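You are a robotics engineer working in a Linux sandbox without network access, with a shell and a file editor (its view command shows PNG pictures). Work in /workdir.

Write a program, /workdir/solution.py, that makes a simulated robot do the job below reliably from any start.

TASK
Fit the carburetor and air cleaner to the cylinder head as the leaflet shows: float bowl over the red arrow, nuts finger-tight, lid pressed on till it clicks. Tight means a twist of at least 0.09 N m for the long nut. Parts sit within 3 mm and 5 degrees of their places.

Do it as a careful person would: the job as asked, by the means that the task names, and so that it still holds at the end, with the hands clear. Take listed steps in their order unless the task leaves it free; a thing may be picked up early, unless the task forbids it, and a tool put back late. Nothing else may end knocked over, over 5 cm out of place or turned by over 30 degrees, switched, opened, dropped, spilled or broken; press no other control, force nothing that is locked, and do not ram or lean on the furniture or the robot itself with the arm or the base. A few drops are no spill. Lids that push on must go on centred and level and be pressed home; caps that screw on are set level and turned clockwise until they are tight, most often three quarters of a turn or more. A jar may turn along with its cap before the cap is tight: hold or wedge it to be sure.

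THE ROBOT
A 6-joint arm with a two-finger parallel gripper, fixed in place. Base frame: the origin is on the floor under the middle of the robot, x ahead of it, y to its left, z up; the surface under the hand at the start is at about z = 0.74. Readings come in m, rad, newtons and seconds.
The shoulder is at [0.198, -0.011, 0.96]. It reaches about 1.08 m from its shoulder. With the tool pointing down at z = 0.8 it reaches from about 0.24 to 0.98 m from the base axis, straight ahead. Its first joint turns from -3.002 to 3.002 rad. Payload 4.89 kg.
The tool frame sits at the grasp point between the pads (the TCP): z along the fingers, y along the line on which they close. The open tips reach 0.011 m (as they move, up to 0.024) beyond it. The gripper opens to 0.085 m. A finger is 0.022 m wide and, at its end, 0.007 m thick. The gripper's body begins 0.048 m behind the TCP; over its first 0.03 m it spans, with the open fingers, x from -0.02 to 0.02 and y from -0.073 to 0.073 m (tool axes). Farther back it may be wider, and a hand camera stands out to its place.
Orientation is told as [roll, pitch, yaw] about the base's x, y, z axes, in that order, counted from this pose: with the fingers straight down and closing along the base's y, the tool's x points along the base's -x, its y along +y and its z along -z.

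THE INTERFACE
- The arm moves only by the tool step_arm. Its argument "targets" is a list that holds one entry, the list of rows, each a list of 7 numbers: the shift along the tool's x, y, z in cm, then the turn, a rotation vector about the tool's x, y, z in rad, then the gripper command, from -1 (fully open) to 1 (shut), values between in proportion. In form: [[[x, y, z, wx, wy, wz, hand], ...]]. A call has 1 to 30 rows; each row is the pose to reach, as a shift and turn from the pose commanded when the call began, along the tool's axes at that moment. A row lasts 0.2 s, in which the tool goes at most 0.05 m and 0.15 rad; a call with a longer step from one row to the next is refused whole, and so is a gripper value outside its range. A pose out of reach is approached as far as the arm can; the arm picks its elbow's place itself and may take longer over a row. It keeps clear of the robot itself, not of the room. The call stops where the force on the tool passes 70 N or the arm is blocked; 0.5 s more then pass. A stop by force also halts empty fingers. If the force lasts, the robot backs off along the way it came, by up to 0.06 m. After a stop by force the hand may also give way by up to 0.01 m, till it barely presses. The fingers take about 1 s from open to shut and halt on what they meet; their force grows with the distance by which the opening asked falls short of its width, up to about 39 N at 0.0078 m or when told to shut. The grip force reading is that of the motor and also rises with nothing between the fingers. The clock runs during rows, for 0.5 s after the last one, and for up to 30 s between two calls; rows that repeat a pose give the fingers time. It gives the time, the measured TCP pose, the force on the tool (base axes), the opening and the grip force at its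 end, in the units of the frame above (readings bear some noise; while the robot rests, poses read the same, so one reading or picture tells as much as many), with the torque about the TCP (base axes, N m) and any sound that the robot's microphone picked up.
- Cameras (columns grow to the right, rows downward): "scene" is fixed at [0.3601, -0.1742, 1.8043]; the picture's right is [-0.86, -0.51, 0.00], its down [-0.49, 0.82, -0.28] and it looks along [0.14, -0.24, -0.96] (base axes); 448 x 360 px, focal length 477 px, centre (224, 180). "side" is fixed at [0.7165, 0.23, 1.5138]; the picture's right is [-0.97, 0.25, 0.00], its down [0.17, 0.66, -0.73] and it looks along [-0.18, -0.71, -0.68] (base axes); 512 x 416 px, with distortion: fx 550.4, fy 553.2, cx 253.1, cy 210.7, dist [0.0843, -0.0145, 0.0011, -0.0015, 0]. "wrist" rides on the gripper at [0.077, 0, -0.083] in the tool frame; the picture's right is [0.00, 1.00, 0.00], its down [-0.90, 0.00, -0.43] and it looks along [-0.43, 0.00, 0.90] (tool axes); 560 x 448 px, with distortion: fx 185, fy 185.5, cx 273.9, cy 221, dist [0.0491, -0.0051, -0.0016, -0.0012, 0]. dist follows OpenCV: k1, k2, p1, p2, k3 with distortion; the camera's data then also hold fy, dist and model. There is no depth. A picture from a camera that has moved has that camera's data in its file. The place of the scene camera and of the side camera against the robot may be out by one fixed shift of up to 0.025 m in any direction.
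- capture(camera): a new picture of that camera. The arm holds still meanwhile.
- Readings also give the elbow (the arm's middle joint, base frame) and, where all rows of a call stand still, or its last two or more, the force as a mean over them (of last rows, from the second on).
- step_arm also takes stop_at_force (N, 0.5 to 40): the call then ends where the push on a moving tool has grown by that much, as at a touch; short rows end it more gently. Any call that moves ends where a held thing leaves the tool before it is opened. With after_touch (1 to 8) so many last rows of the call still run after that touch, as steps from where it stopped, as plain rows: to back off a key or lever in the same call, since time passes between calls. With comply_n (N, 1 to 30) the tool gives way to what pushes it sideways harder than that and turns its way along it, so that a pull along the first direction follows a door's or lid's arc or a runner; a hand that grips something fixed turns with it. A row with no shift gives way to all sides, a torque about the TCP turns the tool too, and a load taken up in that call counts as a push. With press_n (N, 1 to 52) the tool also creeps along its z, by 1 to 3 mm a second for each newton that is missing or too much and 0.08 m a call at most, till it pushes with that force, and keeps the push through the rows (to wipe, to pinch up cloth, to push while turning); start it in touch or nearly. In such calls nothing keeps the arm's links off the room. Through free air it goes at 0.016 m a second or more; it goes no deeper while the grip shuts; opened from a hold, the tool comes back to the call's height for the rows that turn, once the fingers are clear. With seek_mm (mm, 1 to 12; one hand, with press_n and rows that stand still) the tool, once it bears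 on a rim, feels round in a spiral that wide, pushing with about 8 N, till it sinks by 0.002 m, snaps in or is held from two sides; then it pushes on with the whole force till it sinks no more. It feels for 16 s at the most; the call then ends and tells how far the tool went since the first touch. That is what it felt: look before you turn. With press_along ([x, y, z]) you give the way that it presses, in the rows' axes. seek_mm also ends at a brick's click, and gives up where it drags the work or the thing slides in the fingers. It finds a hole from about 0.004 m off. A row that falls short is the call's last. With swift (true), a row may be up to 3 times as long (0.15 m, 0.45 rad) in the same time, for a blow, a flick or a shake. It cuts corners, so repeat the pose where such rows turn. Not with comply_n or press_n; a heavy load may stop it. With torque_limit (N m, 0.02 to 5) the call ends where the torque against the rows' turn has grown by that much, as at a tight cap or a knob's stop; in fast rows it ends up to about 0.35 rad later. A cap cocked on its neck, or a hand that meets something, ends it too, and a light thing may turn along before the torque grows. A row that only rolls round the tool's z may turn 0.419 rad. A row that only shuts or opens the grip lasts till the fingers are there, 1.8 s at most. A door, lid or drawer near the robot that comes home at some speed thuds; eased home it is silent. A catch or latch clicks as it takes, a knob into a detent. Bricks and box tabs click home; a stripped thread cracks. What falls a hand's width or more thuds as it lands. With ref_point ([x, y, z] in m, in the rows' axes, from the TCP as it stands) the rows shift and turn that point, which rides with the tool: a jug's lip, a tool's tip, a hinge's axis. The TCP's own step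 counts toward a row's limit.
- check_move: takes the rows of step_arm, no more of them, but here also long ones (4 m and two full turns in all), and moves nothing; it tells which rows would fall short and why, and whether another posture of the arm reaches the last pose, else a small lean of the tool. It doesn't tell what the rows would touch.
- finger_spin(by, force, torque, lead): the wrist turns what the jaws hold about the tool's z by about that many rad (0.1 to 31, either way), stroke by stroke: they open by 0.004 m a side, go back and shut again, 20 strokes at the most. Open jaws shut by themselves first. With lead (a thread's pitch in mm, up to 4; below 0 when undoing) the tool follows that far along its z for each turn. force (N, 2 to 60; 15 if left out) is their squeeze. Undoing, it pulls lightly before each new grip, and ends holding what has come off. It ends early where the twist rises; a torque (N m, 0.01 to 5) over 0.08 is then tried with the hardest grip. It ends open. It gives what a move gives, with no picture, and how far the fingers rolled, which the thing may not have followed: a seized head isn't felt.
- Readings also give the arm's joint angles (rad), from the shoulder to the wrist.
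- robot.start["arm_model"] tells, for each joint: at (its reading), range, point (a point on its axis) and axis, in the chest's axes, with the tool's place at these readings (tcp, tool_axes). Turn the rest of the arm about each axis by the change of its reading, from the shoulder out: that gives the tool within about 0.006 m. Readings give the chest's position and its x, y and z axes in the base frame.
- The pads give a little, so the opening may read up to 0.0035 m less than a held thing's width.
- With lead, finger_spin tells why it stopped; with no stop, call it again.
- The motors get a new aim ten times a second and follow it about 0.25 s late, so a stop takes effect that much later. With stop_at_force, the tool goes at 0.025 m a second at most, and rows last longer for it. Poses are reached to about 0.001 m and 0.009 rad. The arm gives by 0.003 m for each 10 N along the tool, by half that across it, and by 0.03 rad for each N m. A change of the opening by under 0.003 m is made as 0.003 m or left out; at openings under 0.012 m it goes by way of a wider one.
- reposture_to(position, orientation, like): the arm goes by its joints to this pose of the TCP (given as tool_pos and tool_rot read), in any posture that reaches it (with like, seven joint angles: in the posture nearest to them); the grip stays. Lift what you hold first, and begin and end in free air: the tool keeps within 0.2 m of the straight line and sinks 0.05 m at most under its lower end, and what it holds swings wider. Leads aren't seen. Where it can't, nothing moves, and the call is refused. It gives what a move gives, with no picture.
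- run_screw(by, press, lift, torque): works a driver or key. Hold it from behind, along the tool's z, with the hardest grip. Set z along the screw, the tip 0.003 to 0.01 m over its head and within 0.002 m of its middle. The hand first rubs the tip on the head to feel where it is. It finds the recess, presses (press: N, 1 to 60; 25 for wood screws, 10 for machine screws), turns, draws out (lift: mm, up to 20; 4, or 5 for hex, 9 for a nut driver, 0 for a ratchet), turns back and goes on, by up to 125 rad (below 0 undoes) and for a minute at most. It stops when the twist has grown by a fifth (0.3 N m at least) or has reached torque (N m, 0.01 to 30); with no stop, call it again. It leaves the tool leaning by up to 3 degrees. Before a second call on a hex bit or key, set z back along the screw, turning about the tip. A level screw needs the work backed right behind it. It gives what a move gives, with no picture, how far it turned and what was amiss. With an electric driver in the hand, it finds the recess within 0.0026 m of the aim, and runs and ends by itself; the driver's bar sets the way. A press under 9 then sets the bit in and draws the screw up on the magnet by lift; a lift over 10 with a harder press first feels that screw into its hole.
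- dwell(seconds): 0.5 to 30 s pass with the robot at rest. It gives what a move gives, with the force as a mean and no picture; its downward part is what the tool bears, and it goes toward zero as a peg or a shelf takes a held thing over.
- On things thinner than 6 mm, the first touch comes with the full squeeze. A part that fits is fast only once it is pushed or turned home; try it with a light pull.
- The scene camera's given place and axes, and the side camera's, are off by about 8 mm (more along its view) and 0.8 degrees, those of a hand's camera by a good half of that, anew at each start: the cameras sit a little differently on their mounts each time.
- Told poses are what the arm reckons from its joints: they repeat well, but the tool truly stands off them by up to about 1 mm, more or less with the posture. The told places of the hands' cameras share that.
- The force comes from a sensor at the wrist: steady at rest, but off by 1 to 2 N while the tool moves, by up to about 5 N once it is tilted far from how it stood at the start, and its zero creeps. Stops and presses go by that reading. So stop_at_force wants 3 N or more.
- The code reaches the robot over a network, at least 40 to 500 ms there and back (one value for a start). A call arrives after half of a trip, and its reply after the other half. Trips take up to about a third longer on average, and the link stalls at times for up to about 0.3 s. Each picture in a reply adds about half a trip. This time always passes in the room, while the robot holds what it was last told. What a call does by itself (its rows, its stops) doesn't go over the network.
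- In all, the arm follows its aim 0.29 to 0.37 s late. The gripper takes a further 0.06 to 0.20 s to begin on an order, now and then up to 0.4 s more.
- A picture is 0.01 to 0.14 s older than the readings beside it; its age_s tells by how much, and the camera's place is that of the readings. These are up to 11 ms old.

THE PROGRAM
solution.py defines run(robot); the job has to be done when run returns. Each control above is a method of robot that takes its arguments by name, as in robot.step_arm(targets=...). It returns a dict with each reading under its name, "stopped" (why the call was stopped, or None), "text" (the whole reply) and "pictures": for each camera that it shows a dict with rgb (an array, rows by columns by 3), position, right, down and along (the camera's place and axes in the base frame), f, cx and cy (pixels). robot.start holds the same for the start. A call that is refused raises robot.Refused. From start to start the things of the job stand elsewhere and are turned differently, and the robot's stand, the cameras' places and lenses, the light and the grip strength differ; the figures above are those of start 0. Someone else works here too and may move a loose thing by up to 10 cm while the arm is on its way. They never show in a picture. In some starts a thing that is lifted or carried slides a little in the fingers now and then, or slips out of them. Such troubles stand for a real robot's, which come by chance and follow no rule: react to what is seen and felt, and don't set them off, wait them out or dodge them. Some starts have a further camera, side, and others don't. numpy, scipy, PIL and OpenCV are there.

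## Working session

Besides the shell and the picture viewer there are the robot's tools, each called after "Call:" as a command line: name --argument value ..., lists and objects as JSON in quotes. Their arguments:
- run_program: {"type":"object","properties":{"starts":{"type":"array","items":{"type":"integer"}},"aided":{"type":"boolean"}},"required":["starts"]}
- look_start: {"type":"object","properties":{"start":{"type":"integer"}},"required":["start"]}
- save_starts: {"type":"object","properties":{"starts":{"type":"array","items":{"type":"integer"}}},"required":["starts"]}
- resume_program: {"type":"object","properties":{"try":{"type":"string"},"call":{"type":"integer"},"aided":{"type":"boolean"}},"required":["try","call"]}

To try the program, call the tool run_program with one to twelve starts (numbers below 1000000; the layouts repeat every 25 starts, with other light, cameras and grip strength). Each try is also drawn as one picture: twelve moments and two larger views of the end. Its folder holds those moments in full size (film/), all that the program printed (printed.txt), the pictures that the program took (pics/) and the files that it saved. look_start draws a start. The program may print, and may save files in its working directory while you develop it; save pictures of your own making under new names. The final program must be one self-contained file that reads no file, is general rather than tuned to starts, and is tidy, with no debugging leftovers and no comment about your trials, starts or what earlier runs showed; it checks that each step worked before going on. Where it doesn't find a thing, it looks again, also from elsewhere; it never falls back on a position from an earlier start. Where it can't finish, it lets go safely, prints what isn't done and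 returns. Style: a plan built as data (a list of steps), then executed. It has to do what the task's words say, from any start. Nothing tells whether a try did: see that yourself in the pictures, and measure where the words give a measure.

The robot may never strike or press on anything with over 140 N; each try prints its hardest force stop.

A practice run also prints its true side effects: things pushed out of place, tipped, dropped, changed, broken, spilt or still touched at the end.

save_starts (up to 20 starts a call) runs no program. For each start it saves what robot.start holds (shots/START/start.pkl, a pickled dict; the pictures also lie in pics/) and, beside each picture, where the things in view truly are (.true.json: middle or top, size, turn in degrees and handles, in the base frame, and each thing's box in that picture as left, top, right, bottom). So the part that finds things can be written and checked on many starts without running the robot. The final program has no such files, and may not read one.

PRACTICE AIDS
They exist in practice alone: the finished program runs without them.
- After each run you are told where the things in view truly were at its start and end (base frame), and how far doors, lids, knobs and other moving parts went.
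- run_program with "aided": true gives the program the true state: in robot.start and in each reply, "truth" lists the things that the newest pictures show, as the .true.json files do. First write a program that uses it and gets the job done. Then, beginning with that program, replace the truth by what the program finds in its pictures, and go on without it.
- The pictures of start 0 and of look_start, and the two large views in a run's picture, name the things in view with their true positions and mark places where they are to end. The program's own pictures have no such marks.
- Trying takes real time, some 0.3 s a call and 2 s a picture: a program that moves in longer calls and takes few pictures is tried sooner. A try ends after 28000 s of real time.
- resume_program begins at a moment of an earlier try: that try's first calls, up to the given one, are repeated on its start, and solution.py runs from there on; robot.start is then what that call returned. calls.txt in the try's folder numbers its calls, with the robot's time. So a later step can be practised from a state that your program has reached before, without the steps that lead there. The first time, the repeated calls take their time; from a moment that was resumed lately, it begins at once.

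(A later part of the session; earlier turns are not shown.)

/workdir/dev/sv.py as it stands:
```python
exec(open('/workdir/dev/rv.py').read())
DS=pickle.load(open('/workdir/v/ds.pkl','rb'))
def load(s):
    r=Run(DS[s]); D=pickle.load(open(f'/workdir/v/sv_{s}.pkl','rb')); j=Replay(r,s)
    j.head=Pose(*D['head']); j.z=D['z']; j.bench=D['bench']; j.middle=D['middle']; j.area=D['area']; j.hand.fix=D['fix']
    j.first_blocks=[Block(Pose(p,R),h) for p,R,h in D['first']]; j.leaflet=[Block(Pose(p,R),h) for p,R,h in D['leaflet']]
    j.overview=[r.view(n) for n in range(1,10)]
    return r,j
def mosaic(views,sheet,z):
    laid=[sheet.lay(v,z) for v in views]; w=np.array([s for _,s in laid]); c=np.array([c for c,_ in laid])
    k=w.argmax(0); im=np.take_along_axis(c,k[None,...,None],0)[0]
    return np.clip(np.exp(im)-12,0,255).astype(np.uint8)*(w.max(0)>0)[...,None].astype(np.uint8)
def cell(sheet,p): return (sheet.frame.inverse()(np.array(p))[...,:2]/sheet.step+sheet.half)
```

```bash
cd /workdir && sed -n 350,700p src/g_job.py
```

```text
        """The best grasp on the step's part at this pose, or None."""
        floor = self.z + 0.0006
        for far in (False, True) if pose.tilt < 0.08 else ():
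            grasp = self.choose(step, pose, grasps(step.model, floor - pose.p[2], far))
            if grasp:
                return grasp
        return self.choose(step, pose, rescues(step.model, pose, floor + 0.0006))

    def bare_places(self, step, near, margin):
        """Points of the bench with room for the step's part, the nearest first."""
        sheet = Sheet(self.middle, 0.5, 0.5, 0.02)
        points = sheet.point(sheet.cells, self.z).reshape(-1, 3)
        size = np.linalg.norm(step.model.points[:, :2], axis=1).max() + margin
        radii = np.linalg.norm((points - SHOULDER)[:, :2], axis=1)
        points = points[(radii > 0.4) & (radii < 0.84) & (self.area.distance(points) < 0.06)
                        & (gap([self.foreign, *self.blocks(step)], points) > size)]
        return points[np.argsort(np.linalg.norm(points - near, axis=1))]

    def free_place(self, step, held):
        """A pose in which the held part can be set down, and from which it can be taken well."""
        model, here, blocks = step.model, self.hand.pose @ held, self.blocks(step)
        stands = [stand @ end for stand in self.stands.values() for end in (ORIGIN, HALF_TURN)
                  if model.rest and gap(blocks, stand(UP * 0.001)) > 0.001]
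        rooms = [self.room(stand.shifted(UP * 0.003) @ held.inverse(), self.hold.grasp.opening, blocks) for stand in stands]
        if max(rooms, default=0) > 0:
            return stands[np.argmax(rooms)]
        options, turns = grasps(model, 0.0006, False), sorted(np.arange(-6, 6) * np.pi / 6, key=abs)
        for margin, dearest in ((0.02, 0.95 if model is NUT else 0.15), (0.005, np.inf), (-0.02, np.inf)):
            points = self.bare_places(step, here.p, margin)
            for stance, point, turned in product(list(stances(model, held, self.hold.grasp.width))[:3], points, turns):
                level = Pose.flat(point, here.yaw + turned)
                if (gap(blocks, level(model.points)).min() > 0.01
                        and self.room(level @ stance @ held.inverse(), self.hold.grasp.opening, blocks) > 0.004):
                    grasp = self.choose(step, level, options, must_fit=True)
                    if grasp and grasp.cost < dearest:
                        return level @ stance
        raise Trouble("there is no free place to set it down")

    def way_out(self, step, top, opening):
        """A tool pose on the top of the step's part, and a motion along the bench that brings both into the open."""
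        model, pose, blocks = step.model, self.places[step], self.blocks(step)
        points, options = pose(model.points) + UP * 0.004, grasps(model, 0.0006, False)
        tools = [tool for tool in fingertips_on(top + UP * 0.003, opening) if self.room(tool, opening, blocks) > 0.001]

        def gaps(motion):
            return np.array([piece.distance(motion(points)).min() for piece in blocks])

        least = np.minimum(gaps(ORIGIN), 0.005) - 0.002
        goals = [point for point in self.bare_places(step, top, 0.025) if 0.025 < np.hypot(*(point - top)[:2]) < 0.2]
        for point, turned in product(goals, (0, 0.8, -0.8, 1.5)):
            motions = [Pose.flat(top + share * at_height(point - top, 0), share * turned) @ Pose.flat(-top, 0)
                       for share in np.linspace(0.1, 1, 10)]
            if all((gaps(motion) > least).all() for motion in motions):
                if self.choose(step, Pose.flat(point, pose.yaw + turned), options):
                    for tool in tools:
                        if all(reachable(motion @ tool) and clearance(motion @ tool, opening, blocks, self.z) > 0.001
                               for motion in motions):
                            return tool, motions[-1]
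        raise Lost("it cannot be reached")

    # ---- handling

    def still_there(self, step, distance, angle):
        """Looks at the part from where the hand is, and tells whether it lies as it was noted."""
        before = self.places[step]
        seen = sighting(step.model, before, [self.hand.look()], self.bench, LYING if before.tilt < 0.08 else TUMBLED)
        if seen.like > LIKE:
            self.places[step] = seen.pose
        return seen.like > LIKE / 2 and seen.pose.near(before, distance, angle)

    def drag(self, step):
        """Draws a part that cannot be gripped where it lies into the open, with the fingertips on its top."""
        hand, model, pose = self.hand, step.model, self.places[step]
        opening, top = 0.004 if model is NUT else 0.02, at_height(pose(model.centre), pose(model.corners)[:, 2].max())
        tool, motion = self.way_out(step, top, opening)
        self.travel(tool.shifted(UP * 0.015), opening)
        self.fallen.add(step)
        self.tried.clear()
        if not hand.move(tool, 0.003, touch=4):
            hand.creep(tool.shifted(UP * (self.z - top[2] - 0.005)))
        hand.follow([hand.aim.shifted(-UP * 0.002)] * 3)
        hand.move(motion @ hand.aim, 0.005, touch=15)
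        self.places[step] = motion @ pose
        hand.rise(HOVER)

    def take(self, step, grasp):
        hand, model = self.hand, step.model
        approach = self.places[step].R @ grasp.approach
        self.travel((self.places[step] @ grasp.tool).shifted(approach * HOVER), grasp.opening)
        if not self.still_there(step, 0.006, 0.15):
            raise Trouble("it is no longer where it was seen")
        tool = self.places[step] @ grasp.tool
        self.tried.append(tool)
        touched = hand.move(tool.shifted(approach * 0.006), 0.004, touch=5) or hand.creep(tool)
        if (touched and not hand.pose.near(tool, 0.0025, 0.05)) or not self.still_there(step, 0.003, 0.1):
            hand.move(tool.shifted(approach * HOVER), 0.012)
            raise Trouble("it is no longer where it was seen")
        if grasp.skims:
            hand.creep(tool.shifted(-UP * 0.005))
            hand.follow([hand.aim.shifted(-UP * 0.002)] * 3)
        hand.grip(grasp.width - model.squeeze)
        if not hand.gripping:
            hand.grip(grasp.opening)
            raise Trouble("the fingers missed it")
        self.tried.clear()
        if step in self.stands and step not in self.fallen:
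            self.stands[step] = self.places[step]
        view, pads = hand.look(), Pose.flat(UP * (tip_reach(hand.opening) - 0.004), 0)
        edges = model.edges.narrowed(hand.opening / grasp.width) if model.soft else model.edges
        gripped = fit(edges, self.places[step], [view], GRIPPED)[0]
        held = grasp.tool.inverse().shifted(hand.pose.inverse()(gripped(grasp.tool.p)) * [1, 0, 1])
        outline = traced(edges, hand.pose @ held, view, hand.pose @ pads)
        self.hold, hand.carrying = Hold(step, grasp, pads, pads.inverse() @ held, outline), True
        self.lift(HOVER)
        if grasp.fits:
            self.measure_hold()

    def lift(self, least):
        """Raises the held part; from the head, till it is clear of the studs."""
        step = self.hold.step
        points = (self.head.inverse() @ self.hand.pose @ self.hold.pose)(step.model.points)
        on_head = np.hypot(*points[:, :2].T).min() < 0.035
        self.hand.rise(max(least, on_head * (MM * self.clear_height(step) - points[:, 2].min())))

    def let_go(self):
        hand, hold = self.hand, self.hold
        self.places[hold.step] = hand.pose @ hold.pose
        self.hold, hand.carrying = None, False
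        hand.grip(hold.grasp.width + 0.011)

    def set_down(self, step):
        """Puts the held part on a free place of the bench, as upright as the hand can."""
        hand, hold = self.hand, self.hold
        place = self.free_place(step, hold.pose)
        tool = place @ hold.pose.inverse()
        self.travel(tool.shifted(UP * HOVER))
        if not hand.move(tool.shifted(UP * 0.005), 0.003, touch=4):
            hand.creep(tool.shifted(-UP * 0.001), touch=3)
        self.let_go()
        if place.tilt > 0.01:
            self.fallen.add(step)
            self.places[step] = Pose.flat(at_height(place(step.model.centre), self.z), place.yaw)
            hand.move(hand.aim.shifted(0.01 * UP - 0.025 * tool.R[:, 2]), 0.008)
        hand.rise(HOVER)

    def set_on(self, step):
        """Brings the held part over its place, feels it onto its guides, lowers it and lets go."""
        hand = self.hand
        choice = self.best_goal(step, self.hold.pose, self.hold.grasp.opening)
        if choice is None:
            raise Trouble("it sits badly in the fingers")
        goal, clear = choice[1], self.clear_height(step)
        self.travel(self.tool_at(step, goal, clear))
        goal = self.feel_past(step, goal, step.entry, clear, FEELING)
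        if step.seat < SHOULDER_Z - 6:
            goal = self.feel_past(step, goal, SHOULDER_Z, SHOULDER_Z + 6, 0.7 * FEELING)
        self.lower(step, goal)
        self.let_go()
        hand.rise(max(0.03, self.head.p[2] + MM * (clear + 30) - hand.pose.p[2]))

    def tool_at(self, step, goal, z):
        """The tool's pose that has the held part over its goal, with the underside at height z (mm)."""
        return goal.shifted(UP * MM * (z - step.seat)) @ self.hold.pose.inverse()

    def feel_past(self, step, goal, z, retreat, offsets):
        """Feels the held part down past an edge at height z (mm).  Gives the goal, as far aside as that took."""
        hand = self.hand
        for attempt, aside in enumerate(offsets @ self.head.R.T):
            shifted = goal.shifted(aside)
            if attempt:
                hand.move(Pose(at_height(hand.aim.p, self.tool_at(step, goal, retreat).p[2]), hand.aim.R), 0.005)
            if attempt or z == step.entry:
                if self.room_to_set(step, goal, self.measure_hold(), self.hold.grasp.opening, self.blocks(step)) < -0.002:
                    raise Trouble("it sits badly in the fingers")
            above = self.tool_at(step, shifted, min(z + 7, retreat - 2))
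            hand.move(above.shifted(UP * max(0, hand.aim.p[2] - above.p[2])), touch=8)
            touched = hand.move(above, 0.002, touch=4) or hand.creep(self.tool_at(step, shifted, z - 5))
            if not touched or hand.pose.p[2] < self.tool_at(step, goal, step.seat + 1.5).p[2]:
                return shifted
        raise Trouble("it does not go on")

    def lower(self, step, goal):
        """Slides the held part down its guides, and eases it sideways where it catches."""
        hand = self.hand
        for aside in 0.7 * FEELING @ self.head.R.T:
            end = self.release_pose(step, goal.shifted(aside), self.hold.pose)
            height = hand.aim.p[2] - end.p[2]
            hand.move(end.shifted(UP * height), 0.002, touch=8)
            if height < 0.006 or not hand.move(end.shifted(UP * 0.004), 0.002, touch=5):
                hand.creep(end)
            held = self.measure_hold() if step.on_base else self.hold.pose      # a long part tips on the lip unfelt
            if hand.pose.p[2] < self.release_pose(step, goal, held).p[2] + 0.002:
                return
            hand.rise(0.003)

    def on_stack(self, step):
        """Whether the step's part was last seen, or let go, over its place."""
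        if step not in self.places:
            return False
        offset = self.places[step](step.model.centre) - self.seat(step).p
        return np.hypot(*offset[:2]) < 0.03 and offset[2] > -0.02

    def seated(self, step, z):
        """Looks whether the part is in its place with its underside at height z (mm), and notes its pose."""
        model, released = step.model, self.places[step]
        expected = min(self.goals(step), key=lambda goal: goal.gap_to(released)[1]).shifted(UP * MM * (z - step.seat))
        self.places[step] = expected
        edges = model.edges.above(12) if model is FILTER else model.edges       # the lip of the base hides the filter's foot
        offsets, upright = (NUT_MISFITS, NUT_LYING) if model is NUT else (MISFITS, ORIGIN)
        offsets = offsets + [expected.inverse() @ released] + list(() if model is NUT else model.alikes)
        top, found = at_height(expected.p, expected(model.points)[:, 2].max()), None
        for swings in ((-0.9, 0.9), (1.5, 0, -1.5)):
            views = [self.view(top, 0.15, swing, 0.4) for swing in swings]
            pose, share = best_fit(edges, expected, offsets, views, STACKED, 0.06)
            if share * np.sqrt(colour_match(model, pose, views, self.bench)) < (NUT.like if model is NUT else LIKE):
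                continue
            self.places[step] = found = pose
            error = (expected @ upright).inverse() @ pose @ upright
            straight = error.tilt < 0.15 if model is NUT else error.tilt < 0.05 and abs(error.yaw) < 0.07
            if straight and np.hypot(*error.p[:2]) < 0.002 and abs(error.p[2]) < 0.0022:
                if model is NUT:
                    self.base = fit(BASE.edges, self.base or self.seat(BASE_STEP), views, LEVEL)[0]
                return True
        self.places[step] = found or Pose.flat(at_height(expected.p, self.z), 0)
        self.fallen.add(step)
        return False

    def tighten(self, step):
        hand = self.hand
        nut = self.places[step] @ NUT_LYING
        ahead = bearing(nut.p - SHOULDER)
        tool = Pose(self.seat(step)(UP * (0.007 + tip_reach(0.012))), tool_axes(ahead + wrap(nut.yaw - ahead, np.pi / 3)))
        self.travel(tool.shifted(UP * 0.025), 0.024)
        hand.move(tool.shifted(UP * 0.008), 0.004, touch=5)
        hand.creep(tool)
        for _ in range(6):
            hand.order("finger_spin", by=31, torque=NUT_TORQUE, lead=1.0)
            hand.asked = hand.opening
            if "twist" in hand.reply["text"]:
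                break
        else:
            raise Trouble("it does not get tight")
        hand.grip(0.024)
        hand.rise(0.035)

    def press(self, step):
        hand = self.hand
        top = self.places[step](UP * step.model.points[:, 2].max())
        tool = Pose(top + UP * tip_reach(0.03), tool_axes(self.head.yaw + np.pi / 2))
        self.travel(tool.shifted(UP * 0.02), 0.03)
        hand.move(tool.shifted(-UP * 0.008), 0.001, touch=4)
        for force in (20, 35, 50, 52):
            hand.follow([hand.aim] * 10, press_n=force)
            if "heard" in hand.reply["text"]:
                break
        else:
            hand.rise(0.04)
            raise Trouble("it does not click")
        hand.rise(0.04)

    def recover(self, step, trouble):
        """Gets the hand empty and clear after a trouble."""
        print(f"{step.model.name}: {trouble}")
        hand = self.hand
        for _ in range(3):
            with suppress(Trouble):
                if self.hold:
                    self.fallen.add(step)
                    hand.grip(hand.asked)
                if self.hold and hand.gripping:
                    self.lift(0.015)
                    self.set_down(step)
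        with suppress(Trouble):
            if self.hold and hand.gripping:
                hand.move(Pose(at_height(hand.aim.p, self.z), hand.aim.R), 0.002, touch=4)
        if self.hold:
            self.let_go()
            if not self.on_stack(step):
                self.places[step] = Pose.flat(at_height(self.places[step](step.model.centre), self.z), 0)
        with suppress(Trouble):
            hand.rise(0.03)

    def finish(self, step):
        """Tightens or presses a part that is set on.  Tells whether it then is home."""
        for _ in range(3):
            try:
                getattr(self, step.finish)(step)
                if self.seated(step, FLOOR_Z):
                    return True
            except Trouble as trouble:
                self.recover(step, trouble)
            if not self.on_stack(step):
                return False
        raise Lost("it does not go home")

    def advance(self, step):
        """Takes the step's part and sets it on; or, where that cannot be done at once, brings it to a better place."""
        if not self.on_stack(step):
            self.find(step)
        grasp = self.grasp_for(step, self.places[step])
        if grasp is None or len(self.tried) > 2:
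            self.drag(step)
        else:
            self.take(step, grasp)
            (self.set_on if grasp.fits else self.set_down)(step)

    def carry_out(self, step):
        """Works on a step till its part is seen in its place."""
        losses = 0
        for _ in range(TRIES):
            try:
                if not (self.on_stack(step) and self.seated(step, step.seat)):
                    self.advance(step)
                elif not step.finish or self.finish(step):
                    return
            except Trouble as trouble:
                self.recover(step, trouble)
                losses += isinstance(trouble, Lost)
            if losses > 1:
                break
        raise Trouble(f"the {step.model.name} could not be fitted")

    def run(self):
        self.survey()
        for step in PLAN:
            self.carry_out(step)
            self.done.append(step)
            print(f"{step.model.name}: fitted")


def run(robot):
    job = Job(robot)
    try:
        job.run()
    except Trouble as trouble:
        print(f"Stopped: {trouble}.  Not done: {', '.join(step.model.name for step in PLAN if step not in job.done)}.")
```

```bash
cd /workdir && cat dev/t30.py dev/dbg.py dev/build.sh dev/log.sh dev/rv.py
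```

```text
exec(open('/workdir/dev/rv.py').read())
import re
from multiprocessing import Pool
def shares(pose,V):
    out=[]
    for v in V:
        pts,pix,across,cl=nearest_edges(NUT.edges,pose,v,2.5)
        if len(pts)<5: continue
        e=np.sum((v.project(pose(pts))-pix)*across,1); pm=v.focal[0]*MM/v.camera.inverse()(pose.p)[2]
        out.append((np.mean(cl*(np.abs(e)<.8)),np.mean(cl*(np.abs(e)<max(.8,.7*pm))),pm))
    return np.mean(out,0) if out else np.zeros(3)
def ringf(pose,V,bench,rad):
    c=at_height(pose(NUT.centre),pose(NUT.corners)[:,2].min()); P=np.array([c+heading(a)*q for a in np.arange(36)*np.pi/18 for q in rad]); res=[]
    for v in V:
        px=v.project(P); ok=v.sees(px)
        if ok.sum()<10: continue
        t=(tint(v.sample(v.log,px))-bench)[ok]; d=np.abs(t-np.median(t,0))
        res.append((np.mean(np.all(d<(.35,.06,.06),1)),np.mean(np.all(np.abs(t)<(.6,.12,.12),1))))
    return np.mean(res,0) if res else np.zeros(2)
def one(d):
    r=Run(d); out=[]
    for l in open(d+'/dbg.txt'):
        m=re.search(r'p(\d+)\] spot long nut 3 (FALLEN)? ?\((.*?)\) \[(.*?)\] (\S+) w.*TRUE \((.*?)\)',l)
        if not m: continue
        n=int(m[1]); pose=Pose(np.array(m[3].split(),float)*MM,Rotation.from_euler('xyz',np.array(m[4].split(),float),degrees=True).as_matrix()); T=np.array(m[6].split(),float)*MM
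        if np.linalg.norm(pose.p)<.1: continue
        V=[r.view(k) for k in range(n-2,n+1)]; err=np.linalg.norm(pose(NUT.centre)-T)
        if .006<err<.02: continue
        s=shares(pose,V)
        out.append((d[-12:],n,err<=.006,bool(m[2]),float(m[5]),*s,colour_match(NUT,pose,V,r.bench),*ringf(pose,V,r.bench,(.019,.023)),pose.p))
    return out
with Pool(2) as p: R=sum(p.map(one,sorted(glob.glob('/workdir/runs/05[0-5]*')),1),[])
pickle.dump(R,open('/workdir/v/nuts.pkl','wb'))
for close in (1,0):
  for tr in (1,0):
    A=np.array([x[4:11] for x in R if x[2]==tr and (x[7]>1.35)==close]); print('close' if close else 'wide','TRUE' if tr else 'false',len(A))
    for q in ((0,5,25,50) if tr else (50,75,95,100)): print('   ',q,np.percentile(np.c_[A,A[:,0]*A[:,5],A[:,2]*np.sqrt(A[:,4])*A[:,5]],q,axis=0).round(2))
print('like share share_mm px/mm colour even benchlike like*even mm*even')


# ---- dev logging
import pickle,time as _t
np.set_printoptions(precision=3,suppress=True,linewidth=200,legacy='1.25')
_L=open('dbg.txt','w'); _S={'n':0,'job':None,'pics':[],'truth':[],'holds':{}}
def dbg(*a): print(f"[{_S['job'].hand.reply['time_s']:.0f}s p{_S['n']}]",*a,file=_L,flush=True)
def mm(p): return '('+' '.join(f'{x*1000:.1f}' for x in p)+')'
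def pp(p): return 'None' if p is None else mm(p.p)+' rv('+' '.join(f'{x:.3f}' for x in turn_of(p.R))+')'
def _wrap(cls,name,after):
    f=getattr(cls,name) if cls else globals()[name]
    def g(*a,**k):
        try: r=f(*a,**k)
        except Trouble as e:
            if not getattr(e,'told',0): dbg('!! TROUBLE',name,e); e.told=1
            raise
        after(r,*a,**k); return r
    setattr(cls,name,g) if cls else globals().__setitem__(name,g)
class _Rob:
    def __init__(s,r): s.r=r
    def __getattr__(s,k): return getattr(s.r,k)
    def capture(s,**k):
        r=s.r.capture(**k); _S['truth']=r.get('truth') or []; return r
def _init(r,j,robot): _S['job']=j; j.hand.robot=_Rob(robot)
_wrap(Job,'__init__',_init)
def _true(name,near):
    c=[t for t in _S['truth'] if t['name']==name]
    return min(c,key=lambda t:np.linalg.norm(np.array(t['centre'])-near)) if c else None
def _tr(name,near):
    t=_true(name,near); return '' if not t else f"TRUE ({' '.join(f'{x*1000:.0f}' for x in t['centre'])}) y{t['yaw']:.0f} t{t['tilt']}"
def _look(v,h):
    _S['n']+=1; j=_S['job']
    _S['pics'].append((h.pose.p,h.pose.R,h.opening,_S['truth']))
    pickle.dump(dict(pics=_S['pics'],fix=h.fix,z=j.z,bench=j.bench,head=j.head and (j.head.p,j.head.R),holds=_S['holds']),open('dbg.pkl','wb'))
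_wrap(Hand,'look',_look)
def _note(r,h,reply):
    if _S['job'] and (reply.get('stopped') or 'heard' in reply['text'] or 'rolled' in reply['text']):
        hd=_S['job'].hold; j=_S['job']
        at=mm((j.head.inverse()@h.pose@hd.pose@(NUT_LYING if hd.step.model is NUT else Pose.flat((0,0,0),0))).p) if hd else mm(h.pose.p)
        dbg('    reply:',(reply.get('stopped') or '').replace('the force on the tool changed by as much','touch')[:44],reply.get('heard',''),reply.get('fingers rolled',''),at,reply['contact_force'],h.opening)
_wrap(Hand,'note',_note)
_wrap(Hand,'grip',lambda r,h,o:dbg('   grip',round(o,4),'->',h.opening,h.reply['finger_force'],h.reply['contact_force']))
def _keep(name):
    def f(r,*a,**k): _S[name]=r
    _wrap(None,name,f)
_keep('sighting'); _keep('best_fit')
_fit=fit
def fit(*a,**k):
    r=_fit(*a,**k); _S.setdefault('fits',[]).append(r[1]); return r
_wrap(Job,'still_there',lambda r,j,s,*a:dbg('   there' if r else '   NOT THERE',pp(_S['sighting'].pose),f"{_S['sighting'].like:.2f}",'' if r else _tr(s.model.name,j.places[s].p)))
_wrap(Job,'survey',lambda r,j:dbg('SURVEY',j.hand.fix*1000,f'{j.z:.4f}',pp(j.head),f"{_S['sighting'].like:.2f}",len(j.fixed),'missing',[s.model.name for s in PLAN if s not in j.places]))
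_wrap(Job,'way_out',lambda r,j,s,*a:dbg('  way out',pp(r[0]),pp(r[1])))
_wrap(Job,'drag',lambda r,j,s:dbg('  dragged',pp(j.places[s]),mm(j.hand.pose.p)))
_wrap(Job,'grasp_for',lambda r,j,s,p:dbg('  NO GRASP') if r is None else dbg('  choose',(r.fits,round(r.cost,2),round(r.width,4),'lean',round(lean_of(j.places[s]@r.tool),2)),*([] if j.places[s].tilt<.08 else ['RESCUE',mm(r.tool.p),'slope',round((j.places[s]@r.tool).R[2,1],2)])))
_wrap(Job,'free_place',lambda r,j,s,h:dbg('  free place',pp(r)))
_mh=Job.measure_hold
def _measure(j):
    _S['fits']=[]
    try: return _mh(j)
    finally:
        h=j.hold; t=_true(h.step.model.name,j.hand.pose.p); d=h.pads.shifted(-UP*(tip_reach(h.grasp.width)-.004))
        _S['holds'][_S['n']]=(h.step.model.name,h.pose.p,h.pose.R)
        dbg('   hold',mm(d.p[[0,2]]),f"{turn_of(d.R)[1]:.3f} share {_S['fits'][0]:.2f} {max(_S['fits']):.2f} n={len(h.outline.point)}"+(f" TWIST {np.degrees(turn_of(d.R)).round(1)}" if np.abs(turn_of(d.R)[[0,2]]).max()>.02 else ""),
            '' if not t else f"TRUE {mm((j.hand.pose@h.pose).inverse()(np.array(t['centre'])))} tilt {t['tilt']}")
Job.measure_hold=_measure
def _rel(j,s): return pp(j.head.inverse()@j.places[s]@(NUT_LYING if s.model is NUT else Pose.flat((0,0,0),0)))
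_wrap(Job,'seated',lambda r,j,s,*a:dbg('  SEATED' if r else '  NOT SEATED',s.model.name,_rel(j,s),f"{_S['best_fit'][1]:.2f}",_tr(s.model.name,j.places[s].p)))
_lg=Job.let_go
def _let(j):
    s=j.hold.step; _lg(j); dbg('  let go',_rel(j,s),'base',j.base and mm((j.head.inverse()@j.base).p))
Job.let_go=_let
for _n in ('take','set_on','set_down','find','travel','tighten','press','carry_out','finish','look_round','look_at'): _wrap(Job,_n,lambda *a,**k:None)
_cr=Hand.creep
def _creep(h,goal,*a,**k):
    _S['forces']=[h.force[2]]; r=_cr(h,goal,*a,**k); f=_S.pop('forces'); j=_S['job']; hd=j.hold
    at=mm((j.head.inverse()@h.pose@hd.pose@(NUT_LYING if hd.step.model is NUT else ORIGIN)).p) if hd else mm(h.pose.p-goal.p)
    dbg('    creep','TOUCH' if r else 'free',at,' '.join(f'{x-f[0]:.1f}' for x in f[1:])); return r
Hand.creep=_creep
_wrap(Hand,'move',lambda r,h,*a,**k:_S.get('forces',[]).append(h.force[2]))
_mv=Hand.move
def _move(h,goal,*a,**k):
    try: return _mv(h,goal,*a,**k)
    except Trouble as e:
        if 'short' in str(e):
            dbg('   short: at',pp(h.pose),'goal',pp(goal),'gap',h.pose.gap_to(goal),'q',h.reply['joint angles'],'post',posture(goal)[:2],np.linalg.norm(posture(goal)[2][2]-SHOULDER))
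            st=h.pose.inverse()@goal
            dbg('   ',h.robot.check_move(targets=[[[*map(float,100*st.p),*map(float,turn_of(st.R)),-1.0]]])['text'][:400])
        raise
Hand.move=_move
_sp=Job.sight
_sg=sighting
def sighting(*a):
    s=_sg(*a); _S.setdefault('all',[]).append(s); return s
def eul(p): return '['+' '.join(f'{x:.0f}' for x in np.degrees(Rotation.from_matrix(p.R).as_euler('xyz')))+']'
def _sight(j,step,v,*a,**k):
    _S['all']=[]; t=_t.process_time(); R=_sp(j,step,v,*a,**k); r=R[0]; m=step.model
    o=max((e for e in _S['all'] if not any(e.pose.near(r.pose@q,.2,.5) for q in [ORIGIN,HALF_TURN][:1+m.symmetric])),key=lambda e:e.weight,default=None)
    if j.foreign is not None or r.like<0.4: dbg('spot',m.name,len(v),'FALLEN'*(step in j.fallen),mm(r.pose.p),eul(r.pose),f'{r.like:.2f} w{r.weight:.1f}',f'/{o.weight:.1f}' if o else '',f'{_t.process_time()-t:.0f}s',_tr(m.name,r.pose.p))
    return R
Job.sight=_sight
_rc=Job.recover
def _recover(j,s,t):
    dbg('  recover',s.model.name,'held' if j.hold else '',mm(j.hand.pose.p)); _rc(j,s,t)
Job.recover=_recover
_run=run
def run(robot):
    import traceback
    try: _run(robot)
    except Exception as e: dbg('CRASH',traceback.format_exc()); print('CRASH',repr(e))
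#!/bin/bash
cd /workdir; if [ "$1" = final ]; then cat src/[a-z]_*.py > solution.py; else cat src/[a-z]_*.py dev/dbg.py "$@" > solution.py; fi; python3 -m py_compile solution.py && wc -l solution.py
#!/bin/bash
# short digest of a run: dev/log.sh 024_start0
for d in "$@"; do echo "== $d"; grep -v "creep free\|there (\|reply:   [0-9]\|   grip\|^.*spot .* [123]  (.*\] 0\.[5-9]" /workdir/runs/$d/dbg.txt | awk '
/   hold/ { if (match($0,/hold \(([-0-9.]+) ([-0-9.]+)\) ([-0-9.]+) share ([0-9.]+)/,m)) { if (m[1]*m[1]+m[2]*m[2]<0.5 && m[3]*m[3]<0.0004 && m[4]>0.55 && !/TWIST/) next } }
/  SEATED|let go|choose \(True, 0\.[0-9]*, [0-9.]*, .lean., 0\.[0-5]|rose to the torque/ { next }
{ print }' | cut -c1-165; done
# helpers to look at a debug run
exec(open('/workdir/dev/lib.py').read())
class Run:
    def __init__(s,d):
        if not os.path.isdir(str(d)): d=glob.glob(f'/workdir/runs/{int(d):03d}_*')[0]
        s.d=d; s.D=pickle.load(open(d+'/dbg.pkl','rb')); s.files=sorted(glob.glob(d+'/pics/*_wrist.png'),key=lambda f:int(os.path.basename(f).split('_')[0]))
        s.files=s.files[len(s.files)-len(s.D['pics']):]
        s.fix,s.z,s.bench=s.D['fix'],s.D['z'],s.D['bench']; s.head=s.D['head'] and Pose(*s.D['head'])
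    def view(s,n):
        p,R,o=s.D['pics'][n-1][:3]; pic=loadpic(s.files[n-1])
        if s.d.split('/')[-1]<'019':
            p0,R0=s.D['pics'][28][:2]; t=View(pic).told@(Pose(p0,R0).inverse()@View(loadpic(s.files[28])).told).inverse(); p,R=t.p,t.R
        return View(pic,s.fix,Pose(p,R),o)
def crop(v,centre,half=60,scale=4,things=()):
    c=v.project(np.array(centre)); x0,y0=int(c[0])-half,int(c[1])-half
    im=cv2.warpAffine(v.rgb,np.float32([[scale,0,-x0*scale+(scale-1)/2],[0,scale,-y0*scale+(scale-1)/2]]),(int(2*half*scale),)*2,flags=cv2.INTER_CUBIC)
    for m,pose,col in things:
        pts=m.edges.seen_from(pose.inverse()(v.camera.p))[0]
        for u in v.project(pose(pts)):
            cv2.circle(im,(int((u[0]-x0+.5)*scale),int((u[1]-y0+.5)*scale)),1,col,-1)
    return im
def P(p,rv): return Pose(np.array(p)*MM,turn(rv))
class FakeRobot:
    def __init__(s,start): s.start=start
class Replay:
    """runs Job.survey on the stored pictures of a run"""
    def __new__(c,r,start=0):
        j=Job(FakeRobot(pickle.load(open(f'/workdir/shots/{start%25}/start.pkl','rb')))); n=[0]
        def look():
            n[0]+=1; v=r.view(n[0]); v.correct(j.hand.fix); j.hand.pose=v.tool; return v
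        j.hand.look=look; j.travel=lambda *a,**k:None; j.n=n
        return j
```

```bash
cd /workdir && cat > dev/t31.py <<'EOF'
import pickle,numpy as np
R=pickle.load(open('/workdir/v/nuts.pkl','rb'))
# d,n,true,fallen,like,share,share_mm,pxmm,colour,even,benchlike,p
for name,f in (('mm*sqrtc*even',lambda x:x[6]*np.sqrt(x[8])*x[9]),('mm*sqrtc*(.3+.7even)',lambda x:x[6]*np.sqrt(x[8])*(.3+.7*x[9])),('mm*sqrt(c*even)',lambda x:x[6]*np.sqrt(x[8]*x[9])),('mm*sqrtc*min(1,even/.8)',lambda x:x[6]*np.sqrt(x[8])*min(1,x[9]/.8))):
    print(name)
    for close in (1,0):
        T=sorted([(round(f(x),2),x[0][-8:],x[1],round(x[9],2)) for x in R if x[2] and (x[7]>1.35)==close]); F=sorted([(round(f(x),2),x[0][-8:],x[1],round(x[9],2)) for x in R if not x[2] and (x[7]>1.35)==close])
        print('  close' if close else '  wide',len(T),len(F),'T',[(float(a),b,c,float(d)) for a,b,c,d in T[:5]],'\n      F',[(float(a),b,c,float(d)) for a,b,c,d in F[-5:]])
EOF
python3 dev/t31.py; cat dev/t28.py dev/t27.py dev/edit.py dev/lib.py
```

```text
mm*sqrtc*even
  close 104 82 T [(0.28, '_start15', 269, 0.53), (0.41, '_start15', 226, 0.54), (0.42, '5_start5', 71, 0.94), (0.45, '_start15', 252, 0.62), (0.45, '_start16', 121, 0.67)] 
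      F [(0.37, '_start24', 647, 0.69), (0.37, '_start24', 705, 0.66), (0.38, '_start24', 758, 0.66), (0.38, '_start24', 788, 0.67), (0.39, '_start24', 455, 0.69)]
  wide 25 165 T [(0.31, '_start15', 230, 0.52), (0.39, '5_start5', 74, 0.86), (0.39, '5_start5', 94, 0.86), (0.39, '_start15', 249, 0.64), (0.43, '5_start5', 123, 0.86)] 
      F [(0.39, '_start24', 859, 0.84), (0.4, '_start24', 297, 0.63), (0.4, 'start213', 369, 0.92), (0.42, '_start24', 912, 0.56), (0.47, '_start24', 679, 0.81)]
mm*sqrtc*(.3+.7even)
  close 104 82 T [(0.36, '_start15', 269, 0.53), (0.43, '5_start5', 71, 0.94), (0.48, 'start213', 100, 0.87), (0.48, 'start213', 126, 0.9), (0.48, 'start213', 262, 0.89)] 
      F [(0.42, '_start24', 647, 0.69), (0.43, '_start24', 705, 0.66), (0.43, '_start24', 758, 0.66), (0.44, '_start24', 455, 0.69), (0.44, '_start24', 788, 0.67)]
  wide 25 165 T [(0.4, '_start15', 230, 0.52), (0.41, '5_start5', 74, 0.86), (0.41, '5_start5', 94, 0.86), (0.45, '_start15', 249, 0.64), (0.46, '5_start5', 123, 0.86)] 
      F [(0.44, '_start24', 762, 0.64), (0.45, '_start24', 494, 0.67), (0.47, '_start24', 297, 0.63), (0.51, '_start24', 679, 0.81), (0.52, '_start24', 912, 0.56)]
mm*sqrt(c*even)
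  close 104 82 T [(0.39, '_start15', 269, 0.53), (0.43, '5_start5', 71, 0.94), (0.49, 'start213', 100, 0.87), (0.49, 'start213', 126, 0.9), (0.49, 'start213', 262, 0.89)] 
      F [(0.45, '_start24', 647, 0.69), (0.45, '_start24', 705, 0.66), (0.46, '_start24', 455, 0.69), (0.46, '_start24', 758, 0.66), (0.47, '_start24', 788, 0.67)]
  wide 25 165 T [(0.42, '5_start5', 94, 0.86), (0.43, '5_start5', 74, 0.86), (0.43, '_start15', 230, 0.52), (0.47, '5_start5', 123, 0.86), (0.48, '_start15', 249, 0.64)] 
      F [(0.47, '_start24', 762, 0.64), (0.48, '_start24', 494, 0.67), (0.5, '_start24', 297, 0.63), (0.53, '_start24', 679, 0.81), (0.56, '_start24', 912, 0.56)]
mm*sqrtc*min(1,even/.8)
  close 104 82 T [(0.35, '_start15', 269, 0.53), (0.45, '5_start5', 71, 0.94), (0.51, 'start213', 126, 0.9), (0.52, '_start15', 226, 0.54), (0.52, 'start213', 100, 0.87)] 
      F [(0.46, '_start24', 705, 0.66), (0.47, '_start24', 647, 0.69), (0.47, '_start24', 758, 0.66), (0.48, '_start24', 455, 0.69), (0.48, '_start24', 788, 0.67)]
  wide 25 165 T [(0.39, '_start15', 230, 0.52), (0.46, '5_start5', 74, 0.86), (0.46, '5_start5', 94, 0.86), (0.48, '_start15', 249, 0.64), (0.5, '5_start5', 123, 0.86)] 
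      F [(0.49, '_start24', 494, 0.67), (0.49, '_start24', 576, 0.79), (0.5, '_start24', 297, 0.63), (0.52, '_start24', 912, 0.56), (0.59, '_start24', 679, 0.81)]
exec(open('/workdir/dev/sv.py').read())
from multiprocessing import Pool
def one(d):
    r=Run(d); s=int(d.split('start')[1]); j=Replay(r,s); j.survey(); V=[r.view(n) for n in range(1,10)]
    sheet=j.foreign.sheet; im=mosaic(V,sheet,j.z).copy()
    f=j.foreign.gaps<0; im[f]=im[f]//2+np.uint8([100,0,100])
    T=[t for t in truth(s) if t['name']=='long nut']
    sp=bright_specks(V,j.whole_bench(),j.z+.009)
    for k,p in enumerate(sp[:12]): cv2.circle(im,tuple(map(int,sheet.cell(p))),5,(255,255,0),1)
    for t in T: cv2.circle(im,tuple(map(int,sheet.cell(np.array(t['centre'])))),8,(0,255,0),1)
    print(s,[(int(np.argmin(np.linalg.norm(sp-t['centre'],axis=1))),round(np.linalg.norm(sp-t['centre'],axis=1).min(),3),round(float(j.foreign.distance(np.array(t['centre']))),3),round(float(j.area.distance(np.array(t['centre']))),3)) for t in T])
    return cv2.resize(np.rot90(im[::-1]).copy(),None,fx=1.4,fy=1.4)
with Pool(2) as p: grid(p.map(one,['/workdir/runs/055_start213','/workdir/runs/055_start219']),2)
exec(open('/workdir/dev/rv.py').read())
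r=Run('/workdir/runs/053_start24'); j=Replay(r,24); j.survey()
print([(s.model.name,(p.p*1000).round()) for s,p in j.places.items() if s.model is NUT])
for s in PLAN[:6]: j.places[s]=j.goals(s)[0]; j.done.append(s)
s=PLAN[6]; j.fallen.add(s); j.places[s]=Pose.flat(at_height(j.seat(s).p,j.z),0); mid=j.places[s](NUT.centre)
t=time.time(); hs=j.supports(s,mid,.1); print(sorted(hs))
V=[r.view(n) for n in (81,82,83)]
R=j.sight(s,V,Sheet(mid,.17,.17,.001),hs)
def show(R):
    for e in R[:4]: print((e.pose(NUT.centre)*1000).round(1),np.degrees((e.pose@NUT_LYING).tilt).round(),round(e.like,2),round(e.weight,1))
show(R); print(time.time()-t)
ims=[crop(v,(.564,.039,.89),40,4,[(NUT,R[0].pose,(0,255,0))]) for v in V+[r.view(n) for n in (76,77,78,79,80)]]
grid(ims,4)
p=Pose.flat((.564,.039,.881),0.3)@NUT_LYING.inverse(); j.places[s]=p; t=time.time()
g=j.grasp_for(s,p); print(g and (g.cost,g.opening,lean_of(p@g.tool),(p@g.tool).p),time.time()-t)
def edit(p,*pairs):
    p='/workdir/'+p; s=open(p).read()
    for a,b in pairs:
        if isinstance(a,tuple):
            i=s.index(a[0]); j=s.index(a[1],i); s=s[:i]+b+s[j:]
        else:
            assert a in s,a
            s=s.replace(a,b)
    open(p,'w').write(s)
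import glob,json,pickle,sys,time,os
src=''.join(open(f).read() for f in sorted(glob.glob('/workdir/src/*.py')))
exec(compile(src,'all','exec'))
np.set_printoptions(precision=4,suppress=True,linewidth=200)
def truth(s):
    T={}
    for c in ['scene','wrist','side']:
        for t in json.load(open(f'/workdir/shots/{s%25}/pics/000_{c}.true.json'))['things']:
            T[(t['name'],tuple(t['centre']))]=t
    return list(T.values())
def loadpic(fn):
    p=json.load(open(fn[:-4]+'.json')); p['rgb']=cv2.imread(fn)[...,::-1].copy(); return p
_d=pickle.load(open('/workdir/shots/0/start.pkl','rb'))
_M=View(_d['pictures']['wrist']).told
_m=_d['arm_model']
MOUNT=Pose(np.array(_d['tool_pos']),DOWN_AXES).inverse()@_M
def mkview(p,fix=np.zeros(6),opening=0.085):
    t=View(p).told@MOUNT.inverse()
    return View(p,fix,t,opening)
def loadrun(d,cam='wrist'): return [loadpic(f) for f in sorted(glob.glob(d+f'/pics/*_{cam}.png'))]
def grid(ims,cols,fn='/workdir/v/a.png',gamma=0.75):
    ims=list(ims); H=max(i.shape[0] for i in ims); W=max(i.shape[1] for i in ims)
    ims=[np.pad(i,((0,H-i.shape[0]),(0,W-i.shape[1]),(0,0))) for i in ims]
    while len(ims)%cols: ims.append(ims[0]*0)
    M=np.vstack([np.hstack(ims[i:i+cols]) for i in range(0,len(ims),cols)])
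    cv2.imwrite(fn,(255*(M/255.)**gamma).astype(np.uint8)[...,::-1])
```

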